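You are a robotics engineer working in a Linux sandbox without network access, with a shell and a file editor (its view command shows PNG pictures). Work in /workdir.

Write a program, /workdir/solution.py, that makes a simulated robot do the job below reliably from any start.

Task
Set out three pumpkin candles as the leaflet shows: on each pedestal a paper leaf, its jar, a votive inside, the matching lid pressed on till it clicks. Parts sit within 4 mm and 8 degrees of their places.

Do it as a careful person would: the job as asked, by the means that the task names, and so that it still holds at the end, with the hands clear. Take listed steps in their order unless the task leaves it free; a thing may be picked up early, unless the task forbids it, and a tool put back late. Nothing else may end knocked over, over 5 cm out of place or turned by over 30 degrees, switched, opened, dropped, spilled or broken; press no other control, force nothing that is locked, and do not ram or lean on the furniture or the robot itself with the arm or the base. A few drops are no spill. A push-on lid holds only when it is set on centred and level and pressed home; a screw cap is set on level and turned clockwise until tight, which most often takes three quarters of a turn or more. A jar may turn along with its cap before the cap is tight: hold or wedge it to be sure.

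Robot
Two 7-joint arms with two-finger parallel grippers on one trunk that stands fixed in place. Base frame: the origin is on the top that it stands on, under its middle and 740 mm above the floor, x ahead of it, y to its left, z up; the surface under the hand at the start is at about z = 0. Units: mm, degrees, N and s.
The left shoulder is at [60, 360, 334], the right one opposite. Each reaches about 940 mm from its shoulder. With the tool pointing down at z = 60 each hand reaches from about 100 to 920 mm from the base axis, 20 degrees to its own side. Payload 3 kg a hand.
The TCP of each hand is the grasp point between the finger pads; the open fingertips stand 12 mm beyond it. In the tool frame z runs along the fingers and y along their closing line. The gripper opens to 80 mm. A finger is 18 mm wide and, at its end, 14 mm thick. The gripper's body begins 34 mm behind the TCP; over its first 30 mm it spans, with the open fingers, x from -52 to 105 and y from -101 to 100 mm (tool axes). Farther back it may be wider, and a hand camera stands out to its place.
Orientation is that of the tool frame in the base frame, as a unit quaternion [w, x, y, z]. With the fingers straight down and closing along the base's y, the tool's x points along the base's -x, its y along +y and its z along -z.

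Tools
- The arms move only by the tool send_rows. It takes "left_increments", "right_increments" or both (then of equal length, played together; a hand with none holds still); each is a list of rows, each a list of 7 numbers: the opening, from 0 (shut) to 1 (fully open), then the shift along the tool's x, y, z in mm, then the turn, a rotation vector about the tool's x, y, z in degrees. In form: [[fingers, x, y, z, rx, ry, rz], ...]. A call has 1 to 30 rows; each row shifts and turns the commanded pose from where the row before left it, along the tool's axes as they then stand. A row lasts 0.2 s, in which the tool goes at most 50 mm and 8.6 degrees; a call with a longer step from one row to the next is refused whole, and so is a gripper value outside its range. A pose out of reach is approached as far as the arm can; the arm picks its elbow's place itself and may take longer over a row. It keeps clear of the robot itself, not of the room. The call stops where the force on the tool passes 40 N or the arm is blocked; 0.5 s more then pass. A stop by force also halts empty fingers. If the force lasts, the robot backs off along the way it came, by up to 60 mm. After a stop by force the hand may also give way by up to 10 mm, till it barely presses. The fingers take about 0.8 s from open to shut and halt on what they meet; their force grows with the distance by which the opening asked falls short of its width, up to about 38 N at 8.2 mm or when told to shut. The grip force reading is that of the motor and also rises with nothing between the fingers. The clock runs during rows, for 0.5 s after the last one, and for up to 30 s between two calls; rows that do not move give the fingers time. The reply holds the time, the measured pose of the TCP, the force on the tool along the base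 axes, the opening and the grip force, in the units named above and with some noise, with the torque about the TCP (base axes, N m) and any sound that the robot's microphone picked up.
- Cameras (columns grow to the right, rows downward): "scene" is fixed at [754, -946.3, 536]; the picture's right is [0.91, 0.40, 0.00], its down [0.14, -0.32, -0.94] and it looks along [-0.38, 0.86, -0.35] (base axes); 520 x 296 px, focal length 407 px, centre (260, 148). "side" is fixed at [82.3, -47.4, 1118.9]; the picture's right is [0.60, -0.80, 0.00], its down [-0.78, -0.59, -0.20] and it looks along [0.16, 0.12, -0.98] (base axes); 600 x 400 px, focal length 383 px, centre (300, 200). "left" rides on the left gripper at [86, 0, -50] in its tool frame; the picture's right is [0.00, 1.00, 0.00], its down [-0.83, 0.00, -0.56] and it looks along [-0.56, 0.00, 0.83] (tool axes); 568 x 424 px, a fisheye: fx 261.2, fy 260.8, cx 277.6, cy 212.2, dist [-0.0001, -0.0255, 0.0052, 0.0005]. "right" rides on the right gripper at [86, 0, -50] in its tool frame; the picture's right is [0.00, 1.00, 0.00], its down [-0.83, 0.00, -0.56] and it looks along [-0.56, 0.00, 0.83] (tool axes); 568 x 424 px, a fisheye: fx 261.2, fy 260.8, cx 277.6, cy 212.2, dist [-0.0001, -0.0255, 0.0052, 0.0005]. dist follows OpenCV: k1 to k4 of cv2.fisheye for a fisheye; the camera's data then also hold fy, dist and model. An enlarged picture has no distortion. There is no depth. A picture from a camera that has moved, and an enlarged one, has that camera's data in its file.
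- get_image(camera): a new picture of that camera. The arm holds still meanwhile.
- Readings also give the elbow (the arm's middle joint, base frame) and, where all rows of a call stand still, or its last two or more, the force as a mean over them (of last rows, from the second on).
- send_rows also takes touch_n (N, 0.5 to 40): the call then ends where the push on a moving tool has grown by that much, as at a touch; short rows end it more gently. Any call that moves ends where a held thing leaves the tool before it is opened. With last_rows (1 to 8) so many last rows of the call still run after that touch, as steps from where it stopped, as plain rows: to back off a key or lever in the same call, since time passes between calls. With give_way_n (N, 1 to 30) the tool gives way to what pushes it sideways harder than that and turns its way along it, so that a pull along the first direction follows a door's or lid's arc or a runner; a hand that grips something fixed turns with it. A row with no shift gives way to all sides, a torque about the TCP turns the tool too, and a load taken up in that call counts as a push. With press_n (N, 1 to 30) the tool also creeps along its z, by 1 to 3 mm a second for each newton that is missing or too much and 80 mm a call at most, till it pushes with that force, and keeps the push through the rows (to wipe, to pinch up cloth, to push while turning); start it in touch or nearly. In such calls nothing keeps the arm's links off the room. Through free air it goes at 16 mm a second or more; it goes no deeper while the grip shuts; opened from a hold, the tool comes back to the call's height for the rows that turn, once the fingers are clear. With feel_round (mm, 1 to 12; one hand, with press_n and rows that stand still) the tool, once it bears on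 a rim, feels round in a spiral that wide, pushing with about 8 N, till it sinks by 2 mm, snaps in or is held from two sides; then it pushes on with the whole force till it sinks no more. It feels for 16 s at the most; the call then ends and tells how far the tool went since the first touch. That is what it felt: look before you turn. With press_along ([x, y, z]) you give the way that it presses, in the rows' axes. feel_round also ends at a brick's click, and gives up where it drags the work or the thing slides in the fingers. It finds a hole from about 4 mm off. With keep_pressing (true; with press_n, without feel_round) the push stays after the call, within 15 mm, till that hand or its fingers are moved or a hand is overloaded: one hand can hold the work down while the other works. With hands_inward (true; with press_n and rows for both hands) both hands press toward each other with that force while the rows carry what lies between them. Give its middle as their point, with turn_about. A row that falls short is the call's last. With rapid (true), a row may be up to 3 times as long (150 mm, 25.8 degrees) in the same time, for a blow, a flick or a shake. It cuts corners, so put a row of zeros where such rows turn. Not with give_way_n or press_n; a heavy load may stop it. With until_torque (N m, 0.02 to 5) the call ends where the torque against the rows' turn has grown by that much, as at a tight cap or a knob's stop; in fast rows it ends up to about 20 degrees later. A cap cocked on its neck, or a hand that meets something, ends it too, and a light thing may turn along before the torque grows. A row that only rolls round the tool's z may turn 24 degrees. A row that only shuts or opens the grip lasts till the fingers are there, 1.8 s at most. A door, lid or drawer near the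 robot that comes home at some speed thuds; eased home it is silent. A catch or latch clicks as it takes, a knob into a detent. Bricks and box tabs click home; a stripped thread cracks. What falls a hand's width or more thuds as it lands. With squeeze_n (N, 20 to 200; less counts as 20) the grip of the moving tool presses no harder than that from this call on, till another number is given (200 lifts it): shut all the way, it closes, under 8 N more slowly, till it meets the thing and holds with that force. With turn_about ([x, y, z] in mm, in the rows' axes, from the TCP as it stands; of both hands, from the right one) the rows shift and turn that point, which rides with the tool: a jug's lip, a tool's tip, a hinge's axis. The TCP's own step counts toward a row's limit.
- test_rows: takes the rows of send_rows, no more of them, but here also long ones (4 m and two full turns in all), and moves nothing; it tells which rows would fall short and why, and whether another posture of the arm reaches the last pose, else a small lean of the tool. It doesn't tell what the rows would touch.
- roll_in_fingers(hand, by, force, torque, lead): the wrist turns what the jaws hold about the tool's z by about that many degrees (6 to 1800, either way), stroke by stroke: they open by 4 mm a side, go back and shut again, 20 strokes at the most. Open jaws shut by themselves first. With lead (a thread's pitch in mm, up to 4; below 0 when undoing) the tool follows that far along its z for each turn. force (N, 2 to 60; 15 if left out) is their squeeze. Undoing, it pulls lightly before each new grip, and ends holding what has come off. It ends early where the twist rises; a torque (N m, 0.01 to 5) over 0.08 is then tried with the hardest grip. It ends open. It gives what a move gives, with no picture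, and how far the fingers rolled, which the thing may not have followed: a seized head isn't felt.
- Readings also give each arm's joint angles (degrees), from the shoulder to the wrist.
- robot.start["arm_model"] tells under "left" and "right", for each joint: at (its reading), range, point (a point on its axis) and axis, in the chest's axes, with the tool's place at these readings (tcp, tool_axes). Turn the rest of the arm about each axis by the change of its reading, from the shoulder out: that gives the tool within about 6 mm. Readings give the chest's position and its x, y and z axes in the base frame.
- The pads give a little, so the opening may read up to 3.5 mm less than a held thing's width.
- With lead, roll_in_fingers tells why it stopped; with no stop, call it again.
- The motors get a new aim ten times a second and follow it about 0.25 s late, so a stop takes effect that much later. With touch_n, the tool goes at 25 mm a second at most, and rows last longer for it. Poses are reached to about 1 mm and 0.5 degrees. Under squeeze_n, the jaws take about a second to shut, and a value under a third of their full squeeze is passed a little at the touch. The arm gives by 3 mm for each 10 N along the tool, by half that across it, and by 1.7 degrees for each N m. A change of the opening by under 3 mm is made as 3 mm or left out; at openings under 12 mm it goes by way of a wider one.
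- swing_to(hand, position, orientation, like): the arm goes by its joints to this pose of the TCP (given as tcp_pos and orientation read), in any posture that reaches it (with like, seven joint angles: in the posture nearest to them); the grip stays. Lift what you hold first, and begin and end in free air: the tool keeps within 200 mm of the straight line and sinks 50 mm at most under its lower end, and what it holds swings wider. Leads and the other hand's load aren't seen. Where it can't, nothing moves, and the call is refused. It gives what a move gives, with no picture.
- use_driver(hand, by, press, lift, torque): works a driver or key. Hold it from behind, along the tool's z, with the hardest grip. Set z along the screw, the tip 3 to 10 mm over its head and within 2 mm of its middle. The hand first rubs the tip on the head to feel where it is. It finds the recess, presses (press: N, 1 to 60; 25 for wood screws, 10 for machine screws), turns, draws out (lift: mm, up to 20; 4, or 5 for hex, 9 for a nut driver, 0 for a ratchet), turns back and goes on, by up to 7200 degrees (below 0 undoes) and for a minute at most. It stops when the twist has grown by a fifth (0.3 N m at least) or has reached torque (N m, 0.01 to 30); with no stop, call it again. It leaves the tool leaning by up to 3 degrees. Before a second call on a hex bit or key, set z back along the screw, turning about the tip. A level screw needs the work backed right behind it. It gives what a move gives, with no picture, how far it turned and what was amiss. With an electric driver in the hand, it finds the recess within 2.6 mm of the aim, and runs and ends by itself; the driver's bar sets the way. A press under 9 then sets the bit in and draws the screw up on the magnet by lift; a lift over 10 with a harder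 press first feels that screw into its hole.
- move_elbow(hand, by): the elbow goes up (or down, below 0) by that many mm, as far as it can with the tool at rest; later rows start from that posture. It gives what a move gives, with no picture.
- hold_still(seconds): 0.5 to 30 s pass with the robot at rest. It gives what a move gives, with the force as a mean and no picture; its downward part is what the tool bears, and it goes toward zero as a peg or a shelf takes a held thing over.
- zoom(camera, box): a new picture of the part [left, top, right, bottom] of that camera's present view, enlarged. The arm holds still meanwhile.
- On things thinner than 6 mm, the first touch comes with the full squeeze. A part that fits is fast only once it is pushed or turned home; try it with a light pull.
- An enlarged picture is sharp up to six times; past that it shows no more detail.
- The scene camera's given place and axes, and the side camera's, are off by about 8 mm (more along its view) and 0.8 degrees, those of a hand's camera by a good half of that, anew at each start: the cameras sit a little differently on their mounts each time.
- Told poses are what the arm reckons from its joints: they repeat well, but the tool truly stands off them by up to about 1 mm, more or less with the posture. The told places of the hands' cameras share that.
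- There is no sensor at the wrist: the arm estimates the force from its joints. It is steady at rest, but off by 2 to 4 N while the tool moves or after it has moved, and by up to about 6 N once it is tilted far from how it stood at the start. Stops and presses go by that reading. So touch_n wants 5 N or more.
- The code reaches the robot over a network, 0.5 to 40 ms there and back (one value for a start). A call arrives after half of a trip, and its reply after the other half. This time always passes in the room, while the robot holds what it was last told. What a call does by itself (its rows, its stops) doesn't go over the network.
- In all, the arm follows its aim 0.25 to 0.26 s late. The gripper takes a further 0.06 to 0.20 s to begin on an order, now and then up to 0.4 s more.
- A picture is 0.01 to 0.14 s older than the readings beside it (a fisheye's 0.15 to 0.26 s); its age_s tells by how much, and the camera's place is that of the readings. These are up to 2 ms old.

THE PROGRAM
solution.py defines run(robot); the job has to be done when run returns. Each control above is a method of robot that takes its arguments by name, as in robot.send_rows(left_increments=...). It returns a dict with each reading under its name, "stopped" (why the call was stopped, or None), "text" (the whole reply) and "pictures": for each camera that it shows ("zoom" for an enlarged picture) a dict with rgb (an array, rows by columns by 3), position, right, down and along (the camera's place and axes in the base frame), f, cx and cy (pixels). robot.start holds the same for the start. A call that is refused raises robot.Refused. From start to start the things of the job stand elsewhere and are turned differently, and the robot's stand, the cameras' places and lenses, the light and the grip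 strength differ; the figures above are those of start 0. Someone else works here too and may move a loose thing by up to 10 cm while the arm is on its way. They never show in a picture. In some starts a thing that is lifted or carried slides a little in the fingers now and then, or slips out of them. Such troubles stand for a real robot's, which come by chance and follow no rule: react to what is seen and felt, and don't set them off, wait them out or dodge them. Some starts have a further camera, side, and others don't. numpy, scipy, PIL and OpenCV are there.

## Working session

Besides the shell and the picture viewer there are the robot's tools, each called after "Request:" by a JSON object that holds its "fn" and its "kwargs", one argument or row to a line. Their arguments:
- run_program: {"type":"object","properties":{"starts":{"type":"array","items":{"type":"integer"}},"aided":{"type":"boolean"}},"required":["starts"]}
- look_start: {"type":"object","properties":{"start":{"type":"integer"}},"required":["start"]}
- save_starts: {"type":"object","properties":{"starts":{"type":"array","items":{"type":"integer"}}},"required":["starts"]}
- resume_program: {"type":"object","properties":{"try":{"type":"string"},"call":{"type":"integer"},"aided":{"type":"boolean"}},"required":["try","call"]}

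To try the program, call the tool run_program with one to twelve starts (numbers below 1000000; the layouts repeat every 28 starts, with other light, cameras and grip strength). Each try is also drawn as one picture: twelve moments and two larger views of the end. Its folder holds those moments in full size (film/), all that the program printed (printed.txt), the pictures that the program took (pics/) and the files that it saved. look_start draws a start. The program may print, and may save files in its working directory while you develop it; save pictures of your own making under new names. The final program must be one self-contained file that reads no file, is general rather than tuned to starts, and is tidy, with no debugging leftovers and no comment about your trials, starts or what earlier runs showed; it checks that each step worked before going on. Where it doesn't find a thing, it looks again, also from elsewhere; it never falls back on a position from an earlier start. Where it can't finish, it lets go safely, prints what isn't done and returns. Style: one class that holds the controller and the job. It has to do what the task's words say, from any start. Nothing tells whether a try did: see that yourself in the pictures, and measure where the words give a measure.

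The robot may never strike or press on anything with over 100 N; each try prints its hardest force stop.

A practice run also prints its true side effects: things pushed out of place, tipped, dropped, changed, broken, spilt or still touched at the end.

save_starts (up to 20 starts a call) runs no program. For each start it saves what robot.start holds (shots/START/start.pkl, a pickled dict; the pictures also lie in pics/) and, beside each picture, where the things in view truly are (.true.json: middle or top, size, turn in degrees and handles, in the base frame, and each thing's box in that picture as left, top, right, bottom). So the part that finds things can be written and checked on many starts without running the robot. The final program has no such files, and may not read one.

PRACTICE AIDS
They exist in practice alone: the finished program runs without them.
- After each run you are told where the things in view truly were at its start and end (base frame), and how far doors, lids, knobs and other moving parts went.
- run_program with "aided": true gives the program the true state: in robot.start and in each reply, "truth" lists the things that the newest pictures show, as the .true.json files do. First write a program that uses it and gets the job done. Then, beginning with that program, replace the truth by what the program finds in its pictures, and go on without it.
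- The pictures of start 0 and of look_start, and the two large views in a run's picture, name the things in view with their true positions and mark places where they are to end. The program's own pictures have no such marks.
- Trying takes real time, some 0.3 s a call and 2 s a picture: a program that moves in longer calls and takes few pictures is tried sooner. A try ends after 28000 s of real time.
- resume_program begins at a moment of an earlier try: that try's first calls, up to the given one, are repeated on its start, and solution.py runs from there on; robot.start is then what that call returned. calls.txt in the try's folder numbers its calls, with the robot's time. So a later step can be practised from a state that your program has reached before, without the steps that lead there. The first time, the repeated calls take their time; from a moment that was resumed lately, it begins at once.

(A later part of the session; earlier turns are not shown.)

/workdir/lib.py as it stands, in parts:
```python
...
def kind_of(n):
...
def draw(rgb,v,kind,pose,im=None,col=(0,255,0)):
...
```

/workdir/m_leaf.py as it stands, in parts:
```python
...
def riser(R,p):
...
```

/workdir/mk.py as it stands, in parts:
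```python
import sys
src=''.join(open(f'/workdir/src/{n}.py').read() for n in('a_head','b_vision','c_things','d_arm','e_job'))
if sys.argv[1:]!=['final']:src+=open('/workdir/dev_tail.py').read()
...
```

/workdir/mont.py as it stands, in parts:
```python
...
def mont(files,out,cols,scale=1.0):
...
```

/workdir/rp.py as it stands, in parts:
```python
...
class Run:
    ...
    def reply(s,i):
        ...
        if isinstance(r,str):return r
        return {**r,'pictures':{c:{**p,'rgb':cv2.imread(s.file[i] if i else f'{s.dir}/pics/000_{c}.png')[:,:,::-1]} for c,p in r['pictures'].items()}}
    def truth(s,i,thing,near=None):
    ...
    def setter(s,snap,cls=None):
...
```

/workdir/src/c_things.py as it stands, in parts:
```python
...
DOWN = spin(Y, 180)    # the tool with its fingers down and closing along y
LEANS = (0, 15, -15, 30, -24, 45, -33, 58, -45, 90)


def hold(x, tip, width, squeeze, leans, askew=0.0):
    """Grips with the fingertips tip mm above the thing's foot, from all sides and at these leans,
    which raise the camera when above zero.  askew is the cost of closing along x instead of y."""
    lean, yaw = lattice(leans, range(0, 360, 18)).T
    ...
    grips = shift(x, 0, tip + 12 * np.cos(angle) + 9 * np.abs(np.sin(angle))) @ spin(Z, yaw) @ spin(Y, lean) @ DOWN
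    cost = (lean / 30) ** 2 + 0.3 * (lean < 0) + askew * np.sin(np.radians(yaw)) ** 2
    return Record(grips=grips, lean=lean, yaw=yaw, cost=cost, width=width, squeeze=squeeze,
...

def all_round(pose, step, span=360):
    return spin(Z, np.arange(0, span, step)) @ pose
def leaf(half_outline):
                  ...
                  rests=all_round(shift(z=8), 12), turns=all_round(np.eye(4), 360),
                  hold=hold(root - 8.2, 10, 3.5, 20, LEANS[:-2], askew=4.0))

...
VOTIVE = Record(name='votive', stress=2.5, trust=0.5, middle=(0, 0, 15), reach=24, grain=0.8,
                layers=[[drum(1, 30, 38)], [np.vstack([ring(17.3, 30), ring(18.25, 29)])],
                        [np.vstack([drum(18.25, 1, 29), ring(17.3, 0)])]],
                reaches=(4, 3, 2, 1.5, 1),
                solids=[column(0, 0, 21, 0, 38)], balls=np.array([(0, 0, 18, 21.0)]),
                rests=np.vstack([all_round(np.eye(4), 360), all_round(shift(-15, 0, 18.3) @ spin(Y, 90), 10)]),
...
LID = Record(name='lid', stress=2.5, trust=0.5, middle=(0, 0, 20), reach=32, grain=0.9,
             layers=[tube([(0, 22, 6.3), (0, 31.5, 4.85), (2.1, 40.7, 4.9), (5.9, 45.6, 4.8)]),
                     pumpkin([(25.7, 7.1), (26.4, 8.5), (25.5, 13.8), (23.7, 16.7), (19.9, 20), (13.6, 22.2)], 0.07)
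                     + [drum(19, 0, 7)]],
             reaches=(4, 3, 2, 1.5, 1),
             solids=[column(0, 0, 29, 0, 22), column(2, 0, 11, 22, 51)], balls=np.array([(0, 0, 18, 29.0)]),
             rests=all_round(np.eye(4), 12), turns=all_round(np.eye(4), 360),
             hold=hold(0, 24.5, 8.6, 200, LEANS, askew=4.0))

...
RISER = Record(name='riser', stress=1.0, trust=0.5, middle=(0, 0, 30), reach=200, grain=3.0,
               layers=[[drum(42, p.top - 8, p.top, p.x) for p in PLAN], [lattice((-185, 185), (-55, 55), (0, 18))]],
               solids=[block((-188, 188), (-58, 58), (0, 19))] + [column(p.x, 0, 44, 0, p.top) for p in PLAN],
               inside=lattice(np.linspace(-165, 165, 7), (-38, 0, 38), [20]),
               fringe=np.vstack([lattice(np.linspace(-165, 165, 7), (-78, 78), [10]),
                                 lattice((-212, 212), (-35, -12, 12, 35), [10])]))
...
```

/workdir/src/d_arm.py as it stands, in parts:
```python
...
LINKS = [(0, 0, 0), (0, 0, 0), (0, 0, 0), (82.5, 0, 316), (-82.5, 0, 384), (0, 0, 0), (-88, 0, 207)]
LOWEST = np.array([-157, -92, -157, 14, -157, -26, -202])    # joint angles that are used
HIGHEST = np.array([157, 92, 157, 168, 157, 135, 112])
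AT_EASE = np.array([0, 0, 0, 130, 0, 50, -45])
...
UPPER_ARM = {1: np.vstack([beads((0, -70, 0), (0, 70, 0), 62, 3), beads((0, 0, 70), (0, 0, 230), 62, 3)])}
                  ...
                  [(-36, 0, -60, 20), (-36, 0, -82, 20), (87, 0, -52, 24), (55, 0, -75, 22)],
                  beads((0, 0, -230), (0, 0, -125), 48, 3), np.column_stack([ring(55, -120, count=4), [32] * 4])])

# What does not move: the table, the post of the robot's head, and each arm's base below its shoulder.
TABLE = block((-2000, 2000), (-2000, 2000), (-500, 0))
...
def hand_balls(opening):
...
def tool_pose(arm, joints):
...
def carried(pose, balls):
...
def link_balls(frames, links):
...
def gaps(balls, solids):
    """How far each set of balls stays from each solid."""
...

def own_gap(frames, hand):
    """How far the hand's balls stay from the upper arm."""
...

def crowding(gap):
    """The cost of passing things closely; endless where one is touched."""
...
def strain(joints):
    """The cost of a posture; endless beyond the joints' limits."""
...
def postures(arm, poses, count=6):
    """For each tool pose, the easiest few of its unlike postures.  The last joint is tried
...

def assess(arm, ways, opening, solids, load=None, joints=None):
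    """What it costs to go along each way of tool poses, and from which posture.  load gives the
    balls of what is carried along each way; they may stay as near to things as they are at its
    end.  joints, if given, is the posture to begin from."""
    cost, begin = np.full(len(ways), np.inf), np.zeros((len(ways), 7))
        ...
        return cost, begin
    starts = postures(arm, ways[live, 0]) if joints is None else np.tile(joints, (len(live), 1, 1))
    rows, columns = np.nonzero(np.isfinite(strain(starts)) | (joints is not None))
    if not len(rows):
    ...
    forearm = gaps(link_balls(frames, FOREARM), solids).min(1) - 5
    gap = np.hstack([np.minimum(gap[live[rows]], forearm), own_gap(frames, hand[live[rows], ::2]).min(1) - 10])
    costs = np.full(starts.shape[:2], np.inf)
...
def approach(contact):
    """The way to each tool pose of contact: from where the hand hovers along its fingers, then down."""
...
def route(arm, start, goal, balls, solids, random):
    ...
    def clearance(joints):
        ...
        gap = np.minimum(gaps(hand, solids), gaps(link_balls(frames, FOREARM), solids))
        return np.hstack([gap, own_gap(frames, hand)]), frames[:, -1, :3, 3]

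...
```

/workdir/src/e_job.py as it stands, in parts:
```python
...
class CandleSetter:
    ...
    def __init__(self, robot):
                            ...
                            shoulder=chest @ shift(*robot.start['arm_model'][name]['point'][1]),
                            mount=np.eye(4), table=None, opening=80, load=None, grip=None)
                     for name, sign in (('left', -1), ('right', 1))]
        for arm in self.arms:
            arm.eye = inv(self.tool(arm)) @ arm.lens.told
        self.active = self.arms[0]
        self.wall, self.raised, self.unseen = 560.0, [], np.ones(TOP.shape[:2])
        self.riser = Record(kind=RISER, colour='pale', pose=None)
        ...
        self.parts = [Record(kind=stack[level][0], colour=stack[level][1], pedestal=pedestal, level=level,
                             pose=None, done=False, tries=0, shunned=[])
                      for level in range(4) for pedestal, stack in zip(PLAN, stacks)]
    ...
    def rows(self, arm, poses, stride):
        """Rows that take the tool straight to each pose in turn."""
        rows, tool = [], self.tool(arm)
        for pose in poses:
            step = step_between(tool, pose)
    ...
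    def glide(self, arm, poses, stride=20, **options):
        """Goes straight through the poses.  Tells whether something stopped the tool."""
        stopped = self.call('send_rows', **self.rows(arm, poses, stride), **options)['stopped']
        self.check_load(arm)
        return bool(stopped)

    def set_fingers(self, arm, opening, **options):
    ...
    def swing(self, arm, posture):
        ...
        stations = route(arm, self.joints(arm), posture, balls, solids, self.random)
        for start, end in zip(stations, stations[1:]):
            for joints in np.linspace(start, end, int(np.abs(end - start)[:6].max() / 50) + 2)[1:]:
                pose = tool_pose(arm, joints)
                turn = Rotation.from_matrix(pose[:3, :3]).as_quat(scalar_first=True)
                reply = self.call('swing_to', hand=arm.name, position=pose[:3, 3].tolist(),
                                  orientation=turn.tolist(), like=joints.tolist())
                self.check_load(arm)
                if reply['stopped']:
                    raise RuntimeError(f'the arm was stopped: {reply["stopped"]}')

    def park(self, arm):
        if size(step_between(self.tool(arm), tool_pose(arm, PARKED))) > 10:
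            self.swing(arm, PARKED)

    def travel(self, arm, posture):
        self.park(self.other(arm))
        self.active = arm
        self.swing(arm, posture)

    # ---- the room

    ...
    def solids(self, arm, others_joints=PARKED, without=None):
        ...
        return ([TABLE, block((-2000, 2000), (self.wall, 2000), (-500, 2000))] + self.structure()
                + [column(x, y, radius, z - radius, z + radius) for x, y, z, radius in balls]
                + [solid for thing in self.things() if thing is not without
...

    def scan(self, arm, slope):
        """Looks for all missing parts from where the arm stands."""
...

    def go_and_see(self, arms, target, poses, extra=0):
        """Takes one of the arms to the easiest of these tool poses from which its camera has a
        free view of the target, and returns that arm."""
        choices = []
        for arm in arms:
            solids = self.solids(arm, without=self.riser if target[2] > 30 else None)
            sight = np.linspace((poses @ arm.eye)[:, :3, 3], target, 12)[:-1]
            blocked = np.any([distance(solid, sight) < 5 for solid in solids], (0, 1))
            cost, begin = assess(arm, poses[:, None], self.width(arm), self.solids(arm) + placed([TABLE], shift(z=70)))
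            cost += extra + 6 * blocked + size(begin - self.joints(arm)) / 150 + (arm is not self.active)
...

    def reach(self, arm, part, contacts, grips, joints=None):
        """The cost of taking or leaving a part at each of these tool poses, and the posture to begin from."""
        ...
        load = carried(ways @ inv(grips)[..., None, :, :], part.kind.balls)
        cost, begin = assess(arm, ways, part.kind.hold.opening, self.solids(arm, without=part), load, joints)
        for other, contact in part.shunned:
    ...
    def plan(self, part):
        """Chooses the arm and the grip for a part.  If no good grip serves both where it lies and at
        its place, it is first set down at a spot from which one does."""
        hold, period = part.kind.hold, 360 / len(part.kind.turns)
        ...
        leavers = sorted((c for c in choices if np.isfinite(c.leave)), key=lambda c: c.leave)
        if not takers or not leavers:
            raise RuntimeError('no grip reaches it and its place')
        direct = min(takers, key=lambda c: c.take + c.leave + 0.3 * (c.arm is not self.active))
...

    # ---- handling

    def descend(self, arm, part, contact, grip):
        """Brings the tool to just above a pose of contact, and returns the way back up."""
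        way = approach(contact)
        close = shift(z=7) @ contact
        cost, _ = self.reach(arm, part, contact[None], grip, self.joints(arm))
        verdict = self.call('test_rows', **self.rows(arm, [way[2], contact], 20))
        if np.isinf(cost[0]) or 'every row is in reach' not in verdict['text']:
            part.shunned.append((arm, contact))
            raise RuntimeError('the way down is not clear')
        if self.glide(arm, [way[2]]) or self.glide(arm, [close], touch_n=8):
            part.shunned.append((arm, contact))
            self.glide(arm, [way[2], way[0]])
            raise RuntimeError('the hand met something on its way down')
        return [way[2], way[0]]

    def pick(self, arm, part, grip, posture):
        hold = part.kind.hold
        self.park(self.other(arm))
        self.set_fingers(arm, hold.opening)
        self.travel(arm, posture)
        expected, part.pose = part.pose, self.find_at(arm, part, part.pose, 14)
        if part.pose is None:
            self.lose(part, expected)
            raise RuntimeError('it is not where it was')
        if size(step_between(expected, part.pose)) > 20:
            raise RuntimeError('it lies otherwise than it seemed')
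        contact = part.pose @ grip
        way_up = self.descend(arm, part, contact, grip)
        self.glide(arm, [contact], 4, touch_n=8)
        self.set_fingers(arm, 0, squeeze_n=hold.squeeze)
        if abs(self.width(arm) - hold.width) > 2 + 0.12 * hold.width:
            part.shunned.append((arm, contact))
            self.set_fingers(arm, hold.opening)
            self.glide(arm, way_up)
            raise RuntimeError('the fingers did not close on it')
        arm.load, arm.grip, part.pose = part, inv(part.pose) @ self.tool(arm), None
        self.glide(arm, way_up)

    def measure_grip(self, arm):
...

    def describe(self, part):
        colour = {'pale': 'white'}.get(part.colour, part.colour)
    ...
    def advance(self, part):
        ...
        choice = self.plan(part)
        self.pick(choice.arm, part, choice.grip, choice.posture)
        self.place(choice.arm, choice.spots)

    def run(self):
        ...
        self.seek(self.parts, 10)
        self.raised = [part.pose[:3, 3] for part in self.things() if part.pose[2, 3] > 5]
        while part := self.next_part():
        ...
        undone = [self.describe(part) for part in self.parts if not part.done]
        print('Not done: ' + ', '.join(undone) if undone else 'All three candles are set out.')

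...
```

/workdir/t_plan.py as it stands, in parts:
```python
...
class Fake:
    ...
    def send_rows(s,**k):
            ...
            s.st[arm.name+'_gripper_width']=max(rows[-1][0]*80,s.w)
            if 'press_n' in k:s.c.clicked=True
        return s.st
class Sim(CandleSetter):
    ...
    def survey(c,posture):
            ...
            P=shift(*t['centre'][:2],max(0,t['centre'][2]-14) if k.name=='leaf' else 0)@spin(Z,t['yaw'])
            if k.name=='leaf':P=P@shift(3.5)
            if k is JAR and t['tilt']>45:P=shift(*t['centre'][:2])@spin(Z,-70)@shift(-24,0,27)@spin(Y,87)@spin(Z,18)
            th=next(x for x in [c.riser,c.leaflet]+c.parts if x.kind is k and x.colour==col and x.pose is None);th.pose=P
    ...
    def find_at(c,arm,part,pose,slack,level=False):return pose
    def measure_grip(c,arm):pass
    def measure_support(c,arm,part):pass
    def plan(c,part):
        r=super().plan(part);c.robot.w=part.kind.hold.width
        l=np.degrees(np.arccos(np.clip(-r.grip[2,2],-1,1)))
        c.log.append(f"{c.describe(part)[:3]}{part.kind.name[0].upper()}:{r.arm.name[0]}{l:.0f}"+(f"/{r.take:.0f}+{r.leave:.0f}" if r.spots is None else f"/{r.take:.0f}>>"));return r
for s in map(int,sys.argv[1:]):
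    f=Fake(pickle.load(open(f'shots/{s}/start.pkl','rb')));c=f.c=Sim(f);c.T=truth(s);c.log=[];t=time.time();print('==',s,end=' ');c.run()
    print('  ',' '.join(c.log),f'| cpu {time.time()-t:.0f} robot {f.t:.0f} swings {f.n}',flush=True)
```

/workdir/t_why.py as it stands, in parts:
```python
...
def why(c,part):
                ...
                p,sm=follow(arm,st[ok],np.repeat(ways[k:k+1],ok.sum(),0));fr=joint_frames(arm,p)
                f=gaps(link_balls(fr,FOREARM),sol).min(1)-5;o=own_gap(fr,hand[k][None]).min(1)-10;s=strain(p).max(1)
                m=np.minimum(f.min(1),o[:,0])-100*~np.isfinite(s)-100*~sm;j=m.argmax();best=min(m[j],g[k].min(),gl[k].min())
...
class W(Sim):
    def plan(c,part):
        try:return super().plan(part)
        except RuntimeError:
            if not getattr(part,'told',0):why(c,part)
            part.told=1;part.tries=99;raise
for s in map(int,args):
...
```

```bash
cd /workdir; cat t_lid.py sv.py; python - <<'EOF'
p='src/d_arm.py';s=open(p).read()
def rep(a,b,n=1):
    global s
    assert s.count(a)>=1,a
    s=s.replace(a,b,n)
rep("LOWEST = np.array([-157, -92, -157, 14, -157, -26, -202])","LOWEST = np.array([-157, -92, -157, 14, -157, -26, -202])")
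rep("HIGHEST = np.array([157, 92, 157, 168, 157, 135, 112])","HIGHEST = np.array([157, 92, 157, 169, 157, 135, 112])")
rep("""np.column_stack([ring(55, -120, count=4), [32] * 4])])
""","""np.column_stack([ring(55, -120, count=4), [32] * 4])])
SHYNESS = np.repeat([10, 5, -14, 0], [21, 2, 2, 13])    # how much more each ball of the hand shuns the arms' bases
""")
a=s.index("def own_gap");b=s.index("def crowding")
s=s[:a]+'''def own_gaps(arm, frames, hand):
    """How far the hand's balls stay from where the robot stops short of itself: about the upper
    arm and about the two bases."""
    upper = link_balls(frames, UPPER_ARM)[..., None, :, :]
    from_arm = (size(hand[..., None, :3] - upper[..., :3]) - hand[..., None, 3] - upper[..., 3] - 20).min((-1, -2))
    x, y, z, radius = np.moveaxis(hand[..., :len(SHYNESS), :], -1, 0)
    from_base = np.hypot(x - arm.shoulder[0, 3], np.abs(y) - abs(arm.shoulder[1, 3])) - radius - SHYNESS
    return np.stack([from_arm, 3 * (from_base - np.interp(z, (0, 140), (110, 86))).min(-1)], -1)


'''+s[b:]
rep('''def assess(arm, ways, opening, solids, load=None, joints=None):''','''def assess(arm, ways, opening, solids, load=None):''')
rep('''    end.  joints, if given, is the posture to begin from."""''','''    end."""''')
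rep("starts = postures(arm, ways[live, 0]) if joints is None else np.tile(joints, (len(live), 1, 1))","starts = postures(arm, ways[live, 0])")
rep("np.isfinite(strain(starts)) | (joints is not None)","np.isfinite(strain(starts))")
rep("own_gap(frames, hand[live[rows], ::2]).min(1) - 10]","own_gaps(arm, frames, hand[live[rows], ::2]).min(1)]")
rep("own_gap(frames, hand)]), frames","own_gaps(arm, frames, hand)]), frames")
open(p,'w').write(s)

p='src/c_things.py';s=open(p).read()
rep('''def hold(x, tip, width, squeeze, leans, askew=0.0):
    """Grips with the fingertips tip mm above the thing's foot, from all sides and at these leans,
    which raise the camera when above zero.  askew is the cost of closing along x instead of y."""''','''def hold(x, tip, width, squeeze, leans, askew=0.0, behind=0.0):
    """Grips with the fingertips tip mm above the thing's foot, from all sides and at these leans,
    which raise the camera when above zero.  askew is the cost of closing along x instead of y,
    behind that of having the camera on the side of -x."""''')
rep("askew * np.sin(np.radians(yaw)) ** 2","askew * np.sin(np.radians(yaw)) ** 2 + behind * (np.abs(yaw - 180) > 90)")
rep("hold(root - 8.2, 10, 3.5, 20, LEANS[:-2], askew=4.0))","hold(root - 8.2, 10, 3.5, 20, LEANS[:-2], askew=10.0, behind=0.5))")
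rep("hold(0, 24.5, 8.6, 200, LEANS, askew=4.0))","hold(0, 24.5, 8.6, 200, LEANS, askew=15.0))")
rep("LEANS = (","LEANS = (")
rep('''def all_round(''','''FINGERTIPS = np.vstack([hold(x, 1, 0, 0, LEANS[:4]).grips for x in (0, 20, 40)])    # on a leaf's blade


def all_round(''')
open(p,'w').write(s)

p='src/e_job.py';s=open(p).read()
rep("opening=80, load=None, grip=None)","opening=80, aim=None, load=None, grip=None)")
rep('''        rows, tool = [], self.tool(arm)
''','''        rows, tool = [], self.tool(arm) if arm.aim is None else arm.aim
''')
rep('''        stopped = self.call('send_rows', **self.rows(arm, poses, stride), **options)['stopped']
''','''        stopped = self.call('send_rows', **self.rows(arm, poses, stride), **options)['stopped']
        arrived = not stopped and size(step_between(self.tool(arm), poses[-1])) < 1.6
        arm.aim = poses[-1] if arrived else None
''')
a=s.index("        for start, end in zip(stations, stations[1:]):");b=s.index("    def park(")
s=s[:a]+'''        for start, end in zip(stations, stations[1:]):
            steps = np.linspace(start, end, int(np.abs(end - start)[:6].max() / 50) + 2)
            for before, after in zip(steps, steps[1:]):
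                if self.hop(arm, before, after):
                    raise RuntimeError(f'the arm was stopped: {self.state["stopped"]}')

    def hop(self, arm, before, after):
        """One short move by the joints; by rows along the same way if that is refused."""
        pose = tool_pose(arm, after)
        turn = Rotation.from_matrix(pose[:3, :3]).as_quat(scalar_first=True)
        try:
            reply = self.call('swing_to', hand=arm.name, position=pose[:3, 3].tolist(),
                              orientation=turn.tolist(), like=after.tolist())
        except RuntimeError:
            return any(self.glide(arm, [way], 35) for way in tool_pose(arm, np.linspace(before, after, 6)[1:]))
        arm.aim = None if reply['stopped'] else pose
        self.check_load(arm)
        return bool(reply['stopped'])

'''+s[b:]
rep("[column(x, y, radius, z - radius, z + radius) for","[column(x, y, radius + 20, z - radius, z + radius) for")
rep("def reach(self, arm, part, contacts, grips, joints=None):","def reach(self, arm, part, contacts, grips):")
rep("self.solids(arm, without=part), load, joints)","self.solids(arm, without=part), load)")
rep('''        if not takers or not leavers:
            raise RuntimeError('no grip reaches it and its place')''','''        if not leavers:
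            raise RuntimeError('no grip reaches its place')
        if not takers:
            return None''')
rep('''    its place, it is first set down at a spot from which one does."""''','''    its place, it is first set down at a spot from which one does.  None if no grip reaches it."""''')
a=s.index("    # ---- handling")
s=s[:a]+'''    # ---- handling

    def descend(self, arm, part, contact, above=7):
        """Brings the tool to just above a pose of contact, and returns the way back up."""
        way = approach(contact)
        clear = gaps(carried(way, hand_balls(part.kind.hold.opening)), self.solids(arm, without=part)).min() > -2.5
        verdict = self.call('test_rows', **self.rows(arm, [way[2], contact], 20))
        if not clear or 'every row is in reach' not in verdict['text']:
            part.shunned.append((arm, contact))
            raise RuntimeError('the way down is not clear')
        if self.glide(arm, [way[2]], touch_n=12) or self.glide(arm, [shift(z=above) @ contact], touch_n=8):
            part.shunned.append((arm, contact))
            self.glide(arm, [way[1], way[0]])
            raise RuntimeError('the hand met something on its way down')
        return [way[2], way[0]]

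    def hover(self, arm, part, posture):
        """Takes the open hand over a part and finds the part again from there."""
        self.park(self.other(arm))
        self.set_fingers(arm, part.kind.hold.opening)
        self.travel(arm, posture)
        expected = part.pose
        self.refind(arm, part, 14)
        off = size(step_between(expected, part.pose))
        if off > 20:
            raise RuntimeError('it lies otherwise than it seemed')
        if part.inspected and off < 4:
            part.pose = expected
        part.inspected = False

    def drag(self, part):
        """Slides a leaf whose stalk no grip reaches into the open, under the fingertips."""
        angles = np.radians(np.arange(0, 360, 20))
        slides = shift(60 * np.cos(angles), 60 * np.sin(angles))
        solids = self.solids(self.active, without=part)[1:]
        stalks = carried(slides @ part.pose @ part.kind.hold.grips[0], np.zeros((1, 4)))
        blades = carried(slides @ part.pose, part.kind.balls)
        slide = slides[np.argmax(gaps(stalks, solids).min(1) + 3 * np.minimum(gaps(blades, solids).min(1), 10))]
        choices = []
        for arm in self.arms:
            cost, begin = self.reach(arm, part, part.pose @ FINGERTIPS + shift(z=4) - np.eye(4), FINGERTIPS)
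            cost += self.reach(arm, part, shift(z=4) @ slide @ part.pose @ FINGERTIPS, FINGERTIPS)[0]
            cost += gaps(carried(FINGERTIPS, hand_balls(part.kind.hold.opening)), part.kind.solids[-1:])[:, 0] < 5
            choices.append((cost.min(), begin[cost.argmin()], FINGERTIPS[cost.argmin()], arm))
        cost, posture, touch, arm = min(choices, key=lambda choice: choice[0])
        if np.isinf(cost):
            raise RuntimeError('no grip reaches it')
        self.hover(arm, part, posture)
        self.descend(arm, part, shift(z=4) @ part.pose @ touch)
        self.glide(arm, [shift(z=-12) @ part.pose @ touch], 3, touch_n=6)
        self.glide(arm, [slide @ self.tool(arm)], 5, press_n=7, press_along=self.downward(arm))
        self.glide(arm, approach(self.tool(arm))[2::-2])
        part.pose = slide @ part.pose
        self.refind(arm, part, 30)

    def pick(self, arm, part, grip, posture):
        hold = part.kind.hold
        self.hover(arm, part, posture)
        contact = part.pose @ grip
        way_up = self.descend(arm, part, contact)
        self.glide(arm, [contact], 4, touch_n=8)
        self.set_fingers(arm, 0, squeeze_n=hold.squeeze)
        if abs(self.width(arm) - hold.width) > 2 + 0.12 * hold.width:
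            part.shunned.append((arm, contact))
            self.set_fingers(arm, hold.opening)
            self.glide(arm, way_up)
            raise RuntimeError('the fingers did not close on it')
        short = inv(contact) @ self.tool(arm)
        short[1, 3] = 0    # the closing fingers have centred the part
        arm.load, arm.grip, part.pose = part, grip @ short, None
        self.glide(arm, way_up)

    def measure_grip(self, arm):
        """Looks whether the load has slid in the fingers.  Tells whether it was made out."""
        part = arm.load
        view = self.view_of(arm, part, self.tool(arm) @ inv(arm.grip), 8)
        tool, hue = self.tool(arm), colour_map(view, part.colour)
        same = fit([view], [hue], part.kind, tool @ inv(arm.grip), (0.8, 0.8, 0.8, 1, 1, 1), (2, 1.5, 1, 1), tool)
        starts = [shift(z=-drop) @ tool @ spin(Y, angle) @ inv(arm.grip) for drop in (0, 4, 8) for angle in (0, -10, 10)]
        slid = max((fit([view], [hue], part.kind, pose, (3, 0.7, 3, 2, 5, 5), (4, 3, 2, 1.5, 1, 1), tool)
                    for pose in starts), key=lambda result: result.quality)
        if slid.quality > max(same.quality + 0.15, 0.45):
            arm.grip = inv(slid.pose) @ tool
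        return max(same.quality, slid.quality) > 0.35

    def measure_support(self, arm, part):
        """Looks at what the part is to be set on or into."""
        if part.level >= 2:
            self.refind(arm, self.stack(part)[1], 8)
        elif size(step_between(self.riser.pose, self.see_riser(arm))) > 4:
            raise RuntimeError('the riser is not where it was')

    def downward(self, arm):
        return (-self.tool(arm)[2, :3]).tolist()

    def press(self, arm):
        """Presses a lid straight down until it clicks, feeling for the mouth if need be."""
        still, arm.aim = {f'{arm.name}_increments': [[0] * 7] * 6}, None
        for options in ({'press_n': 18}, {'press_n': 26, 'feel_round': 3}):
            if not self.clicked:
                self.call('send_rows', **still, press_along=self.downward(arm), **options)

    def place(self, arm, spots=None):
        """Sets the load in its place, or down at the best of these spots with their costs."""
        part = arm.load
        targets, extra = spots or (self.goals(part), 0)
        cost, begin = self.reach(arm, part, self.release_poses(part, targets, arm.grip), arm.grip)
        best = np.argmin(cost + extra + size(begin - self.joints(arm)) / 300)
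        if np.isinf(cost[best]):
            raise RuntimeError('it cannot be set down from this grip')
        self.travel(arm, begin[best])
        target = targets[best]
        if not self.measure_grip(arm) and spots is None:
            raise RuntimeError('it is not held as it should be')
        if spots is None:
            self.measure_support(arm, part)
            target = self.goals(part)[best]
        contact = self.release_poses(part, target, arm.grip)
        self.clicked = False
        way_up = self.descend(arm, part, contact)
        last = 1 if part.level == 0 else 0 if part.kind is VOTIVE and spots is None else -4
        self.glide(arm, [shift(z=last) @ contact], 2, touch_n=6)
        if part.kind is LID and spots is None:
            self.press(arm)
        arm.load, part.pose = None, target
        self.set_fingers(arm, part.kind.hold.opening)
        self.glide(arm, way_up)
        if spots is None:
            self.judge(arm, part)
        else:
            self.refind(arm, part, 10)

    def put_down(self, arm, spots):
        """Sets the load down where it is meant to go or, failing that, somewhere on the table."""
        for attempt in range(6):
            try:
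                return self.place(arm, spots if attempt < 2 else self.spots(arm.load, np.eye(4)))
            except RuntimeError as setback:
                if not arm.load:
                    raise
                print(f'{self.describe(arm.load)}: {setback}')
        part, tool = arm.load, self.tool(arm)
        self.glide(arm, [shift(z=-tool[2, 3]) @ tool], touch_n=6)
        arm.load = None
        self.set_fingers(arm, part.kind.hold.opening)
        self.lose(part, tool)
        self.glide(arm, [tool])

    def judge(self, arm, part):
        """Checks that a part is in its place.  Leaves and jars are measured from straight above,
        together with the riser."""
        if part.level < 2:
            middle = apply(part.pose, [part.kind.middle])[0]
            arm = self.go_and_see(self.arms, middle, lookouts(middle, 240, (27, 34, 41)), among=(self.riser, part))
            self.refind(arm, part, 10, level=True)
            part.pose, part.inspected = self.riser.pose @ inv(self.see_riser(arm)) @ part.pose, True
        else:
            self.refind(arm, part, 8)
        off, turned = self.miss(part)
        near = off < self.NEAR_ENOUGH[0] and turned < self.NEAR_ENOUGH[1]
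        part.done = self.clicked if part.kind is LID else near or part.kind is VOTIVE
        if not part.done:
            raise RuntimeError('it did not click' if part.kind is LID else f'it sits {off:.1f} mm and {turned:.0f} degrees off')

    # ---- the job

'''+s[s.index("    def describe(self"):]
rep('''        for arm in self.arms:
            if arm.load:
                self.place(arm, self.spots(arm.load, np.eye(4)))
''','')
rep('''        self.pick(choice.arm, part, choice.grip, choice.posture)
        self.place(choice.arm, choice.spots)''','''        if choice:
            self.pick(choice.arm, part, choice.grip, choice.posture)
            self.put_down(choice.arm, choice.spots)
        elif part.level == 0:
            self.drag(part)
        else:
            raise RuntimeError('no grip reaches it')''')
rep("pose=None, done=False,","pose=None, done=False, inspected=False,")
rep('''    def scan(self, arm, slope):''','''    def refind(self, arm, part, slack, level=False):
        """Measures a part anew where it is thought to be."""
        expected, part.pose = part.pose, self.find_at(arm, part, part.pose, slack, level)
        if part.pose is None:
            self.lose(part, expected)
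            raise RuntimeError(f'the {self.describe(part)} is not where it was')

    def see_riser(self, arm):
        """The riser's pose as it looks from here."""
        view = self.view_of(arm, self.riser, self.riser.pose, 100)
        found = fit([view], [colour_map(view, 'pale')], RISER, self.riser.pose, (4, 4, 0, 0, 0, 1.5), (6, 4, 3, 2, 1.5))
        if found.quality < 0.3:
            raise RuntimeError('the riser is not where it was')
        return found.pose

    def scan(self, arm, slope):''')
rep("def go_and_see(self, arms, target, poses, extra=0):","def go_and_see(self, arms, target, poses, extra=0, among=()):")
rep('''        free view of the target, and returns that arm."""''','''        free view of the target, which may lie among some things, and returns that arm."""''')
rep('''            solids = self.solids(arm, without=self.riser if target[2] > 30 else None)
            sight = np.linspace((poses @ arm.eye)[:, :3, 3], target, 12)[:-1]
            blocked = np.any([distance(solid, sight) < 5 for solid in solids], (0, 1))
''','''            sight = np.linspace((poses @ arm.eye)[:, :3, 3], target, 12)[:-3]
            blocked = np.any([distance(solid, sight) < 5 for solid in self.solids(arm)], (0, 1))
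''')
rep("def go_and_see(self, arms, target, poses, extra=0, among=()):","def go_and_see(self, arms, target, poses, extra=0):")
rep("target, which may lie among some things, and returns","target, and returns")
rep(", among=(self.riser, part))",")")
rep("part.pose @ FINGERTIPS + shift(z=4) - np.eye(4)","shift(z=4) @ part.pose @ FINGERTIPS")
rep("        self.raised = [part.pose[:3, 3] for part in self.things() if part.pose[2, 3] > 5]","        self.raised = [leaf.pose[:3, 3] for leaf in self.parts[:3] if leaf.pose is not None]")
open(p,'w').write(s)
EOF
python - <<'EOF'
p='/workdir/t_plan.py';s=open(p).read()
s=s.replace("def measure_grip(c,arm):pass","def measure_grip(c,arm):return True\n    def see_riser(c,arm):return c.riser.pose\n    def drag(c,part):c.log.append('DRAG');super().drag(part)")
s=s.replace("r=super().plan(part);","r=super().plan(part)\n        if r is None:return r\n        ")
s=s.replace("if 'press_n' in k:","if k.get('press_n',0)>10:")
s=s.replace("        if k.name=='leaf':P=P@shift(3.5)\n","        pass\n")
open(p,'w').write(s)
p='/workdir/t_why.py';s=open(p).read()
s=s.replace("own_gap(fr,hand[k][None]).min(1)-10","own_gaps(arm,fr,hand[k][None]).min(1).min(1,keepdims=True)")
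s=s.replace("""        try:return super().plan(part)
        except RuntimeError:
            if not getattr(part,'told',0):why(c,part)
            part.told=1;part.tries=99;raise""","""        r=super().plan(part)
        if r is None and part.level:
            if not getattr(part,'told',0):why(c,part)
            part.told=1;part.tries=99
        return r""")
open(p,'w').write(s)
EOF
export OMP_NUM_THREADS=1; (timeout 550 python t_plan.py $(seq 0 13) 2>&1| awk '!s[$0]++' > /tmp/a.txt &  timeout 550 python t_plan.py $(seq 14 27) 2>&1| awk '!s[$0]++' > /tmp/b.txt; wait); cat /tmp/a.txt /tmp/b.txt | sed -E 's/[a-zA-Z]{4}:[lr][0-9]+\/[0-5]\+[0-5] //g' | tr '\n' ' ' | sed 's/==/\n==/g; s/All three candles are set out./OK/g'
```

```text
from t_vis import *
from pk import L
bad=[];n=0
for s,d in surveys():
    ref={h:table_colour(make_view(d[h])) for h in('left','right')}
    for h,t,p,z in d['zooms']:
        nm=t['name'];c=np.array(t['centre'])
        if not nm.endswith('lid'):continue
        col={'white':'pale'}.get(nm.split()[0],nm.split()[0]);v=make_view(z,table=ref[h])
        r=recognise(v,LID,col,shift(p[0],p[1],0)@LID.rests,22);ey=(heading(r.pose)-t['yaw']+180)%360-180;n+=1
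        if abs(ey)>5:print(s,nm,round(ey));bad.append(crop(draw(z,v,LID,r.pose),v,c,110))
print(n)
if bad:mont(bad,'v/a.png',5)
import glob,pickle
def surveys():
    return [(int(d.split('start')[1].split('/')[0]),pickle.load(open(d,'rb'))) for d in sorted(glob.glob('/workdir/runs/*/survey.pkl'))]

== 0 OK    greL:l45/6+3 oraL:l45/6+5 | cpu 8 robot 273 swings 66 
== 1 OK    DRAG | cpu 9 robot 278 swings 63 
== 2 OK    whiJ:l30/6+1 | cpu 8 robot 267 swings 64 
== 3 OK    | cpu 9 robot 280 swings 62 
== 4 white jar: no grip reaches it white jar: no grip reaches it OK    whiJ:l33/12+3 | cpu 10 robot 275 swings 68 
== 5 OK    | cpu 9 robot 251 swings 55 
== 6 OK    | cpu 8 robot 262 swings 58 
== 7 OK    bluL:l30/7+3 | cpu 9 robot 256 swings 53 
== 8 OK    oraL:l45/6+4 | cpu 10 robot 270 swings 64 
== 9 OK    oraL:l15/6+1 whiL:r45/6>> | cpu 13 robot 283 swings 73 
== 10 OK    DRAG oraL:r24/4>> whiL:r58/11>> | cpu 14 robot 318 swings 74 
== 11 OK    | cpu 10 robot 267 swings 57 
== 12 OK    | cpu 9 robot 252 swings 51 
== 13 OK    | cpu 9 robot 273 swings 61 
== 14 OK    oraL:r15/9+5 | cpu 8 robot 270 swings 62 
== 15 white jar: no clear route white jar: no clear route white jar: it was not found orange jar: no clear route Not done: white jar, votive for the white jar, white lid    greL:l45/4+6 oraL:l45/11+7 | cpu 44 robot 241 swings 55 
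== 16 OK    oraL:l45/9+6 | cpu 8 robot 265 swings 62 
== 17 OK    | cpu 9 robot 279 swings 60 
== 18 OK    | cpu 9 robot 246 swings 59 
== 19 votive for the blue jar: no grip reaches it votive for the blue jar: no grip reaches it Not done: votive for the blue jar, white lid, blue lid    redL:l0/0>> oraL:l45/6+4 whiL:l0/0>> whiL:r0/0>> whiL:r0/0>> whiL:r0/0>> whiL:r0/0>> whiL:r0/0>> whiL:r0/0>> whiL:r0/0>> whiL:r0/0>> whiL:r0/0>> | cpu 31 robot 414 swings 91 
== 20 OK    oraJ:r24/7+2 | cpu 9 robot 261 swings 59 
== 21 OK    | cpu 9 robot 242 swings 51 
== 22 OK    DRAG | cpu 10 robot 264 swings 58 
== 23 OK    DRAG | cpu 9 robot 310 swings 77 
== 24 OK    whiL:r33/16>> | cpu 10 robot 274 swings 60 
== 25 OK    | cpu 8 robot 268 swings 66 
== 26 OK    | cpu 8 robot 268 swings 56 
== 27 OK    DRAG oraL:l45/6+6 | cpu 8 robot 283 swings 74 
```

```bash
cd /workdir; cat > t_dbg.py <<'EOF'
import sys
args=sys.argv[1:];sys.argv=sys.argv[:1]
exec(open('t_plan.py').read())
class W(Sim):
    def swing(c,arm,posture):
        try:super().swing(arm,posture)
        except RuntimeError as e:
            for q in(c.joints(arm),posture):
                F=joint_frames(arm,q[None]);B=hand_balls(c.width(arm))
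                if arm.load:B=np.vstack([B,carried(inv(arm.grip),arm.load.kind.balls)])
                H=carried(F[:,-1],B);print(arm.name,q,F[0,-1,:3,3],own_gaps(arm,F,H),np.sort(gaps(H,c.solids(arm))[0])[:3])
            sys.exit()
    def plan(c,part):
        if part.kind is LID and part.colour=='pale' and s==19:
            h=part.kind.hold
            for arm in c.arms:
                co=c.reach(arm,part,c.goals(part)[0]@h.grips,h.grips)[0]
                print(arm.name,[(int(h.lean[k]),int(h.yaw[k]),round(co[k],1)) for k in np.flatnonzero(np.isfinite(co))])
            sys.exit()
        return super().plan(part)
for s in map(int,args):
    f=Fake(pickle.load(open(f'shots/{s}/start.pkl','rb')));c=f.c=W(f);c.T=truth(s);c.log=[];print('==',s);c.run()
EOF
export OMP_NUM_THREADS=1; python t_dbg.py 15 & python t_dbg.py 19 | sed 's/np.float64//g' | uniq; wait; python tr.py 15
```

```text
== 15
right [  50.1   23.6   33.1  132.2 -105.8    9.8  -83. ] [ 44.9 176.2 116.9] [[248.2 117.4]] [19.  31.5 47.1]
right [ 54.5  13.1  23.1 129.3 -27.8  64.8 -25. ] [213.8  68.2 157.9] [[299.7 243.3]] [25.3 47.4 56.6]
== 19
votive for the blue jar: no grip reaches it
left [(45, 90, (4.1)), (45, 108, (5.1)), (58, 36, (6.4)), (58, 90, (0.7)), (58, 108, (0.7)), (58, 126, (1.0)), (58, 144, (1.4)), (-45, 234, (5.0)), (-45, 252, (4.2)), (-45, 270, (3.0)), (-45, 288, (3.1)), (90, 108, (4.1)), (90, 126, (2.0)), (90, 144, (2.0))]
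right [(-15, 234, (5.5)), (30, 72, (2.2)), (30, 90, (3.4)), (-24, 234, (2.0)), (-24, 252, (2.1)), (-24, 270, (3.3)), (45, 36, (4.2)), (45, 54, (2.7)), (45, 72, (2.7)), (-33, 234, (1.3)), (-33, 252, (1.3)), (-33, 270, (2.4)), (58, 36, (5.0)), (-45, 216, (4.0)), (-45, 234, (2.1)), (-45, 252, (2.3))]
== 15 ['scene', 'right', 'left', 'side'] [534.4, 406.9, 286.3] [534.6, -52.1, 348.5] [-0.0, 0.0, 333.9]
votcand [63, 82, 19] y-162; votcand [397, 288, 19] y93; votcand [378, -217, 19] y158; blujar [160, -185, 24] y-102; orajar [412, 405, 24] y116; whijar [48, 206, 24] y-96; greleaf [232, 595, 30] y106; redleaf [383, 609, 30] y-168; oraleaf [70, 527, 26] y148 T16; canleaf [617, 234, 133] y-85; blulid [442, -80, 25] y-76; oralid [369, 16, 25] y167; whilid [445, 158, 25] y-7; learest [234, 579, 8] y-86; grerise [241, 177, 38] y85
```

```bash
cd /workdir; cat > ed.py <<'EOF'
class Ed:
    def __init__(s,n):s.p=f'/workdir/src/{n}.py';s.s=open(s.p).read()
    def __enter__(s):return s
    def __exit__(s,t,*a):
        if t is None:open(s.p,'w').write(s.s)
    def __call__(s,a,b):
        assert s.s.count(a)>=1,a
        s.s=s.s.replace(a,b,1)
    def span(s,a,b,new):
        i=s.s.index(a);j=s.s.index(b,i);s.s=s.s[:i]+new+s.s[j:]
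EOF
python - <<'EOF'
from ed import Ed
with Ed('d_arm') as r:
    r("np.minimum(ramps.min(0), 25)","np.minimum(ramps.min(0), room)")
    r("    for extra in (0, 12, 40, 80, 160):\n","    for extra, room in ((0, 25), (12, 25), (40, 25), (80, 15), (80, 8), (160, 4)):\n        blocked = blocked if room == 25 else set()\n")
    r("""        lifts = random.uniform((-80, -80, 30), (80, 80, 260), (extra + 6, 3))
        lifts[:6] = lattice([0], [0], (50, 50, 120, 120, 220, 220))
        ends = nodes[np.arange(len(lifts)) % 2]
""","""        lifts = random.uniform((-40, -100, 0), (200, 100, 260), (extra + 6, 3))
        lifts[:6] = lattice([0], [0], (50, 50, 120, 120, 220, 220))
        ends = nodes[np.arange(len(lifts)) % 2]
""")
with Ed('e_job') as r:
    r("hold, period = part.kind.hold, 360 / len(part.kind.turns)","hold, period = part.kind.hold, 360 / len(self.goals(part))")
    r("        return goal @ part.kind.turns\n","        return goal @ (JAR.turns if part.kind is LID and part.tries > 6 else part.kind.turns)\n")
    r('''        """The poses, all alike, in which a part is in its place."""''','''        """The poses, all alike, in which a part is in its place.  A lid's stem points as in the
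        leaflet, unless many tries have not got it on that way."""''')
    r("def plan(self, part):","def plan(self, part, aside=False):")
    r("        if direct.take + direct.leave < takers[0].take + leavers[0].leave + 7:\n","        good = direct.take + direct.leave < takers[0].take + leavers[0].leave + (20 if part.staged else 7)\n        if good and not aside:\n")
    r("        if np.isfinite(direct.leave):\n            return direct","        if np.isfinite(direct.leave) and not aside:\n            return direct")
    r("        else:\n            self.refind(arm, part, 10)\n","        else:\n            part.staged = True\n            self.refind(arm, part, 10)\n")
    r("inspected=False,","inspected=False, staged=False,\n                            ")
    r('''    def plan(self''','''    def boxed_in(self, part):
        """Whether no grip will reach a part once the parts before it are in their places."""
        poses = [other.pose for other in self.parts]
        for other in self.parts:
            if other.level < part.level:
                other.pose = self.goals(other)[0]
        grips = part.kind.hold.grips
        costs = [self.reach(arm, part, part.pose @ grips, grips)[0] for arm in self.arms]
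        for other, pose in zip(self.parts, poses):
            other.pose = pose
        return np.isinf(costs).all()

    def plan(self''')
    r("def advance(self, part):","def advance(self, part, aside=False):")
    r('''        """Takes a part one move nearer to its place."""''','''        """Takes a part one move nearer to its place, or only aside to an open spot."""''')
    r("choice = self.plan(part)","choice = self.plan(part, aside)")
    r.span("    def run(self):","def run(robot)",'''    def attempt(self, name, step, *arguments):
        try:
            step(*arguments)
        except RuntimeError as setback:
            print(f'{name}: {setback}')
            return False
        return True

    def run(self):
        postures_above = SURVEYING + np.outer([0, -20, 20, -35], np.eye(7)[0])
        if any(self.attempt('survey', self.survey, posture) for posture in postures_above):
            self.attempt('survey', self.seek, self.parts, 10)
            self.raised = [leaf.pose[:3, 3] for leaf in self.parts[:3] if leaf.pose is not None]
            for part in self.parts[3:]:
                if part.pose is not None and self.boxed_in(part):
                    self.attempt(self.describe(part), self.advance, part, True)
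            while part := self.next_part():
                part.tries += 1
                self.attempt(self.describe(part), self.advance, part)
            self.attempt('parking', self.park, self.active)
        undone = [self.describe(part) for part in self.parts if not part.done]
        print('Not done: ' + ', '.join(undone) if undone else 'All three candles are set out.')


''')
EOF
sed -i 's/def plan(c,part):/def plan(c,part,aside=False):/; s/super().plan(part)/super().plan(part,aside)/' t_plan.py t_why.py
cat > tp.sh <<'EOF'
export OMP_NUM_THREADS=1; A=($@); n=$((${#A[@]}/2))
(timeout 550 python t_plan.py ${A[@]:0:$n} 2>&1| awk '!s[$0]++' > /tmp/a.txt &  timeout 550 python t_plan.py ${A[@]:$n} 2>&1| awk '!s[$0]++' > /tmp/b.txt; wait); cat /tmp/a.txt /tmp/b.txt | sed -E 's/[a-zA-Z]{4}:[lr][0-9]+\/[0-5]\+[0-5] //g' | tr '\n' ' ' | sed 's/==/\n==/g; s/All three candles are set out./OK/g'
EOF
bash tp.sh 15 4 19 10
cat > t_lid.py <<'EOF'
from rp import *
from sv import surveys
if not os.path.exists('lids.pkl') or sys.argv[1:]:
    D=[]
    for s,d in surveys():
        ref={h:table_colour(make_view(d[h])) for h in('left','right')}
        for h,t,p,z in d['zooms']:
            if not t['name'].endswith('lid'):continue
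            col=kind_of(t['name'])[1];v=make_view(z,table=ref[h]);P=recognise(v,LID,col,shift(p[0],p[1],0)@LID.rests,22).pose
            D.append((f'{s}{col}',z,v.table,np.eye(4),P,t['yaw']))
    for f in sorted(glob.glob('runs/*/log.pkl')):
        R=Run(os.path.dirname(f))
        for e in R.events:
            if e['name']=='find_at' and e.get('result') is not None and e['args'][1][1]>=11:
                i=e['after']['n'];c=R.setter(e['after']);a=R.args(c,e);t=R.truth(i,a[1],a[2])
                if t:D.append((f'{f[5:16]}_{i}{a[1].colour}',next(iter(R.reply(i-1)['pictures'].values())),a[0].table,a[0].mount,e['result'],t['yaw']))
    pickle.dump(D,open('lids.pkl','wb'))
D=pickle.load(open('lids.pkl','rb'));bad=[]
for name,z,table,mount,P,yaw in D:
    v=make_view(z,mount,table);Q=stem_side(v,P);ey=(heading(Q)-yaw+180)%360-180
    if abs(ey)>9:
        print(name,round(ey),end='; ');cam=aimed(v,apply(Q,[LID.middle])[0],36,.3);bad.append(sample(v,draw(z['rgb'],v,LID,Q),screen(cam)))
print(len(bad),'of',len(D))
if bad:mont(bad,'v/a.png',6)
EOF
python t_lid.py
```

```text
== 15 OK    greL:l45/4+6 oraL:l45/11+7 | cpu 12 robot 285 swings 65 
== 4 white jar: no grip reaches it white jar: no grip reaches it OK    whiJ:l33/12+3 | cpu 11 robot 275 swings 68 
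== 19 OK    votV:l45/7>> redL:l0/0>> oraL:l45/6+4 whiL:l0/0>> whiL:r45/9+12 bluL:l30/8>> | cpu 16 robot 416 swings 113 
== 10 OK    DRAG oraL:r24/4>> whiL:r58/11>> | cpu 13 robot 317 swings 73 10orange 35; 35orange -32; 37blue 12; 39orange 70; 40blue -13; 40orange -11; 011_start0/_529orange 35; 011_start0/_537orange 34; 011_start0/_596orange 34; 011_start0/_604orange 34; 011_start0/_612orange 34; 11 of 63
```

```bash
cd /workdir; cat > t_lid2.py <<'EOF'
from rp import *
D=pickle.load(open('lids.pkl','rb'));S=[];ims=[]
for name,z,table,mount,P,yaw in D:
    view=make_view(z,mount,table);e=(heading(P)-yaw+18)%36-18;P=P@spin(Z,yaw+e-heading(P))
    camera=aimed(view,apply(P,[LID.middle])[0],LID.reach*1.2,.4);pts=screen(camera);turns=P@spin(Z,np.arange(0,360,36))
    px=sample(view,view.pixels,pts);stem,dome=LID.layers;cover=filled(camera,[polygon(camera,p,P) for p in dome])>0
    S.append((name,camera,px,cover,[[filled(camera,[polygon(camera,p,t)]) for p in stem] for t in turns],np.median(px[cover],0)-[*table,0],table))
    if 'orange' in name and len(ims)<12:
        im=sample(view,z['rgb'][:,:,::-1].copy(),pts).copy();u=px-np.median(px[cover],0)
        for p in stem[-1:]:cv2.polylines(im,[polygon(camera,p,P)[:,3:].round().astype(np.int32)],True,(0,255,0))
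        ims+= [im[40:-40,40:-40],(128+u*[-200,200,100]).clip(0,255).astype(np.uint8)[40:-40,40:-40,::-1]]
ims=[cv2.resize(i,None,fx=2,fy=2) for i in ims];mont(ims,'v/a.png',6)
pickle.dump(S,open('/tmp/S.pkl','wb'))
EOF
python t_lid2.py
```

```text
(no output)
```

View /workdir/v/a.png

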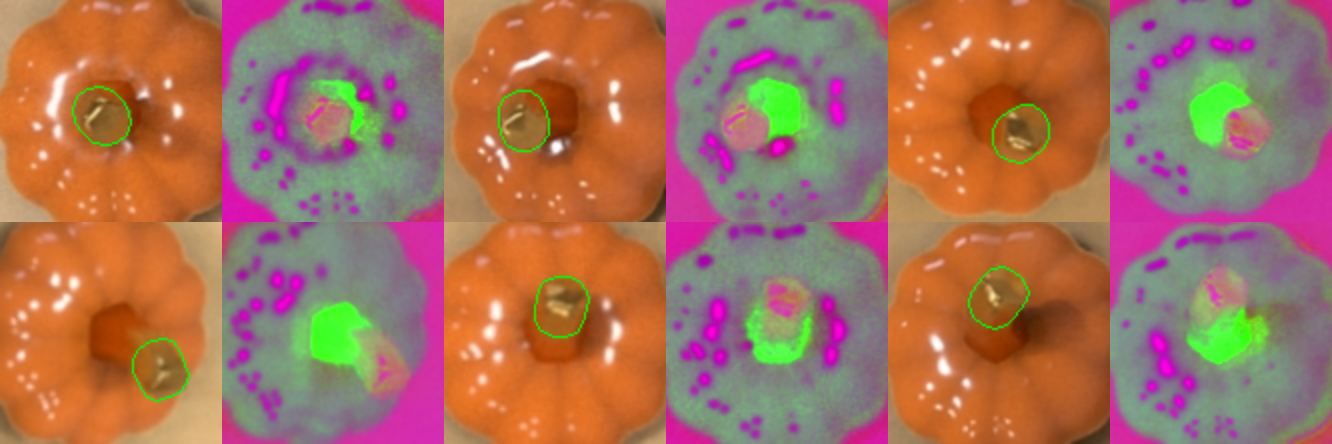

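```bash
cd /workdir; cat > t_lid3.py <<'EOF'
from lib import *
np.set_printoptions(precision=2)
S=pickle.load(open('/tmp/S.pkl','rb'))
for col in('orange','blue','pale'):
    A=[np.r_[np.percentile(px[m[0][-1]>0][:,:2]-table,(20,50,80),axis=0).T.ravel(),d[:2]] for n,cam,px,cover,m,d,table in S if col in n];print(col,np.mean(A,0),np.std(A,0))
def test(f):
    out=[];mar=[]
    for n,cam,px,cover,m,d,table in S:
        s=np.array(f(px[...,:2]-table,px,cover,m,d));mar.append((s[0]-s[1:].max())/m[0][-1].sum())
        if s.argmax():out.append(n)
    return len(out),out[:5],np.sort(mar)[:5]
for g in((0,.1),(0.02,.25),(.05,.35)):
  for w in(0,.3,.6):
    def f(ch,px,cover,m,d):
        a,b=size(ch-g),size(ch-d[:2]);gold=np.clip((b-a)/size(d[:2]-g),-1,1)*cover*(ch[...,1]>np.minimum(d[1],0)-.1)
        gold=np.where(cover,np.clip((b-a)/size(d[:2]-g),-1,1),0)
        odd=(np.minimum(size((px-np.median(px[cover],0))*CONTRAST),1)-.45)*cover
        return [(gold*t[-1]).sum()+w*(odd*np.max(t,0)).sum() for t in m]
    print(g,w,test(f))
EOF
python t_lid3.py
```

```text
orange [0.12 0.2  0.34 0.31 0.41 0.56 0.42 0.38] [0.01 0.03 0.03 0.03 0.04 0.06 0.01 0.03]
blue [-0.03  0.12  0.19 -0.05  0.29  0.45 -0.54 -0.57] [0.04 0.02 0.03 0.08 0.06 0.06 0.02 0.02]
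pale [ 0.02  0.12  0.19  0.04  0.31  0.45 -0.16 -0.27] [0.03 0.02 0.03 0.07 0.06 0.07 0.02 0.03]
(0, 0.1) 0 (16, ['10orange', '19orange', '28orange', '35pale', '35orange'], array([-0.35, -0.29, -0.25, -0.13, -0.13]))
(0, 0.1) 0.3 (13, ['10orange', '19orange', '28orange', '35orange', '37pale'], array([-0.42, -0.32, -0.22, -0.17, -0.12]))
(0, 0.1) 0.6 (12, ['10orange', '19orange', '28orange', '35orange', '37pale'], array([-0.49, -0.35, -0.21, -0.19, -0.12]))
(0.02, 0.25) 0 (9, ['10pale', '10orange', '19orange', '28orange', '35orange'], array([-0.23, -0.16, -0.14, -0.12, -0.08]))
(0.02, 0.25) 0.3 (7, ['10orange', '19orange', '28orange', '35orange', '37pale'], array([-0.2 , -0.2 , -0.19, -0.08, -0.07]))
(0.02, 0.25) 0.6 (7, ['10orange', '19orange', '28orange', '35orange', '37pale'], array([-0.25, -0.23, -0.17, -0.08, -0.06]))
(0.05, 0.35) 0 (5, ['10pale', '28orange', '35orange', '37pale', '40pale'], array([-0.22, -0.12, -0.04, -0.04, -0.03]))
(0.05, 0.35) 0.3 (4, ['28orange', '35orange', '37pale', '40pale'], array([-0.19, -0.07, -0.06, -0.03,  0.02]))
(0.05, 0.35) 0.6 (4, ['10orange', '28orange', '35orange', '37pale'], array([-0.16, -0.1 , -0.04, -0.03,  0.01]))
```

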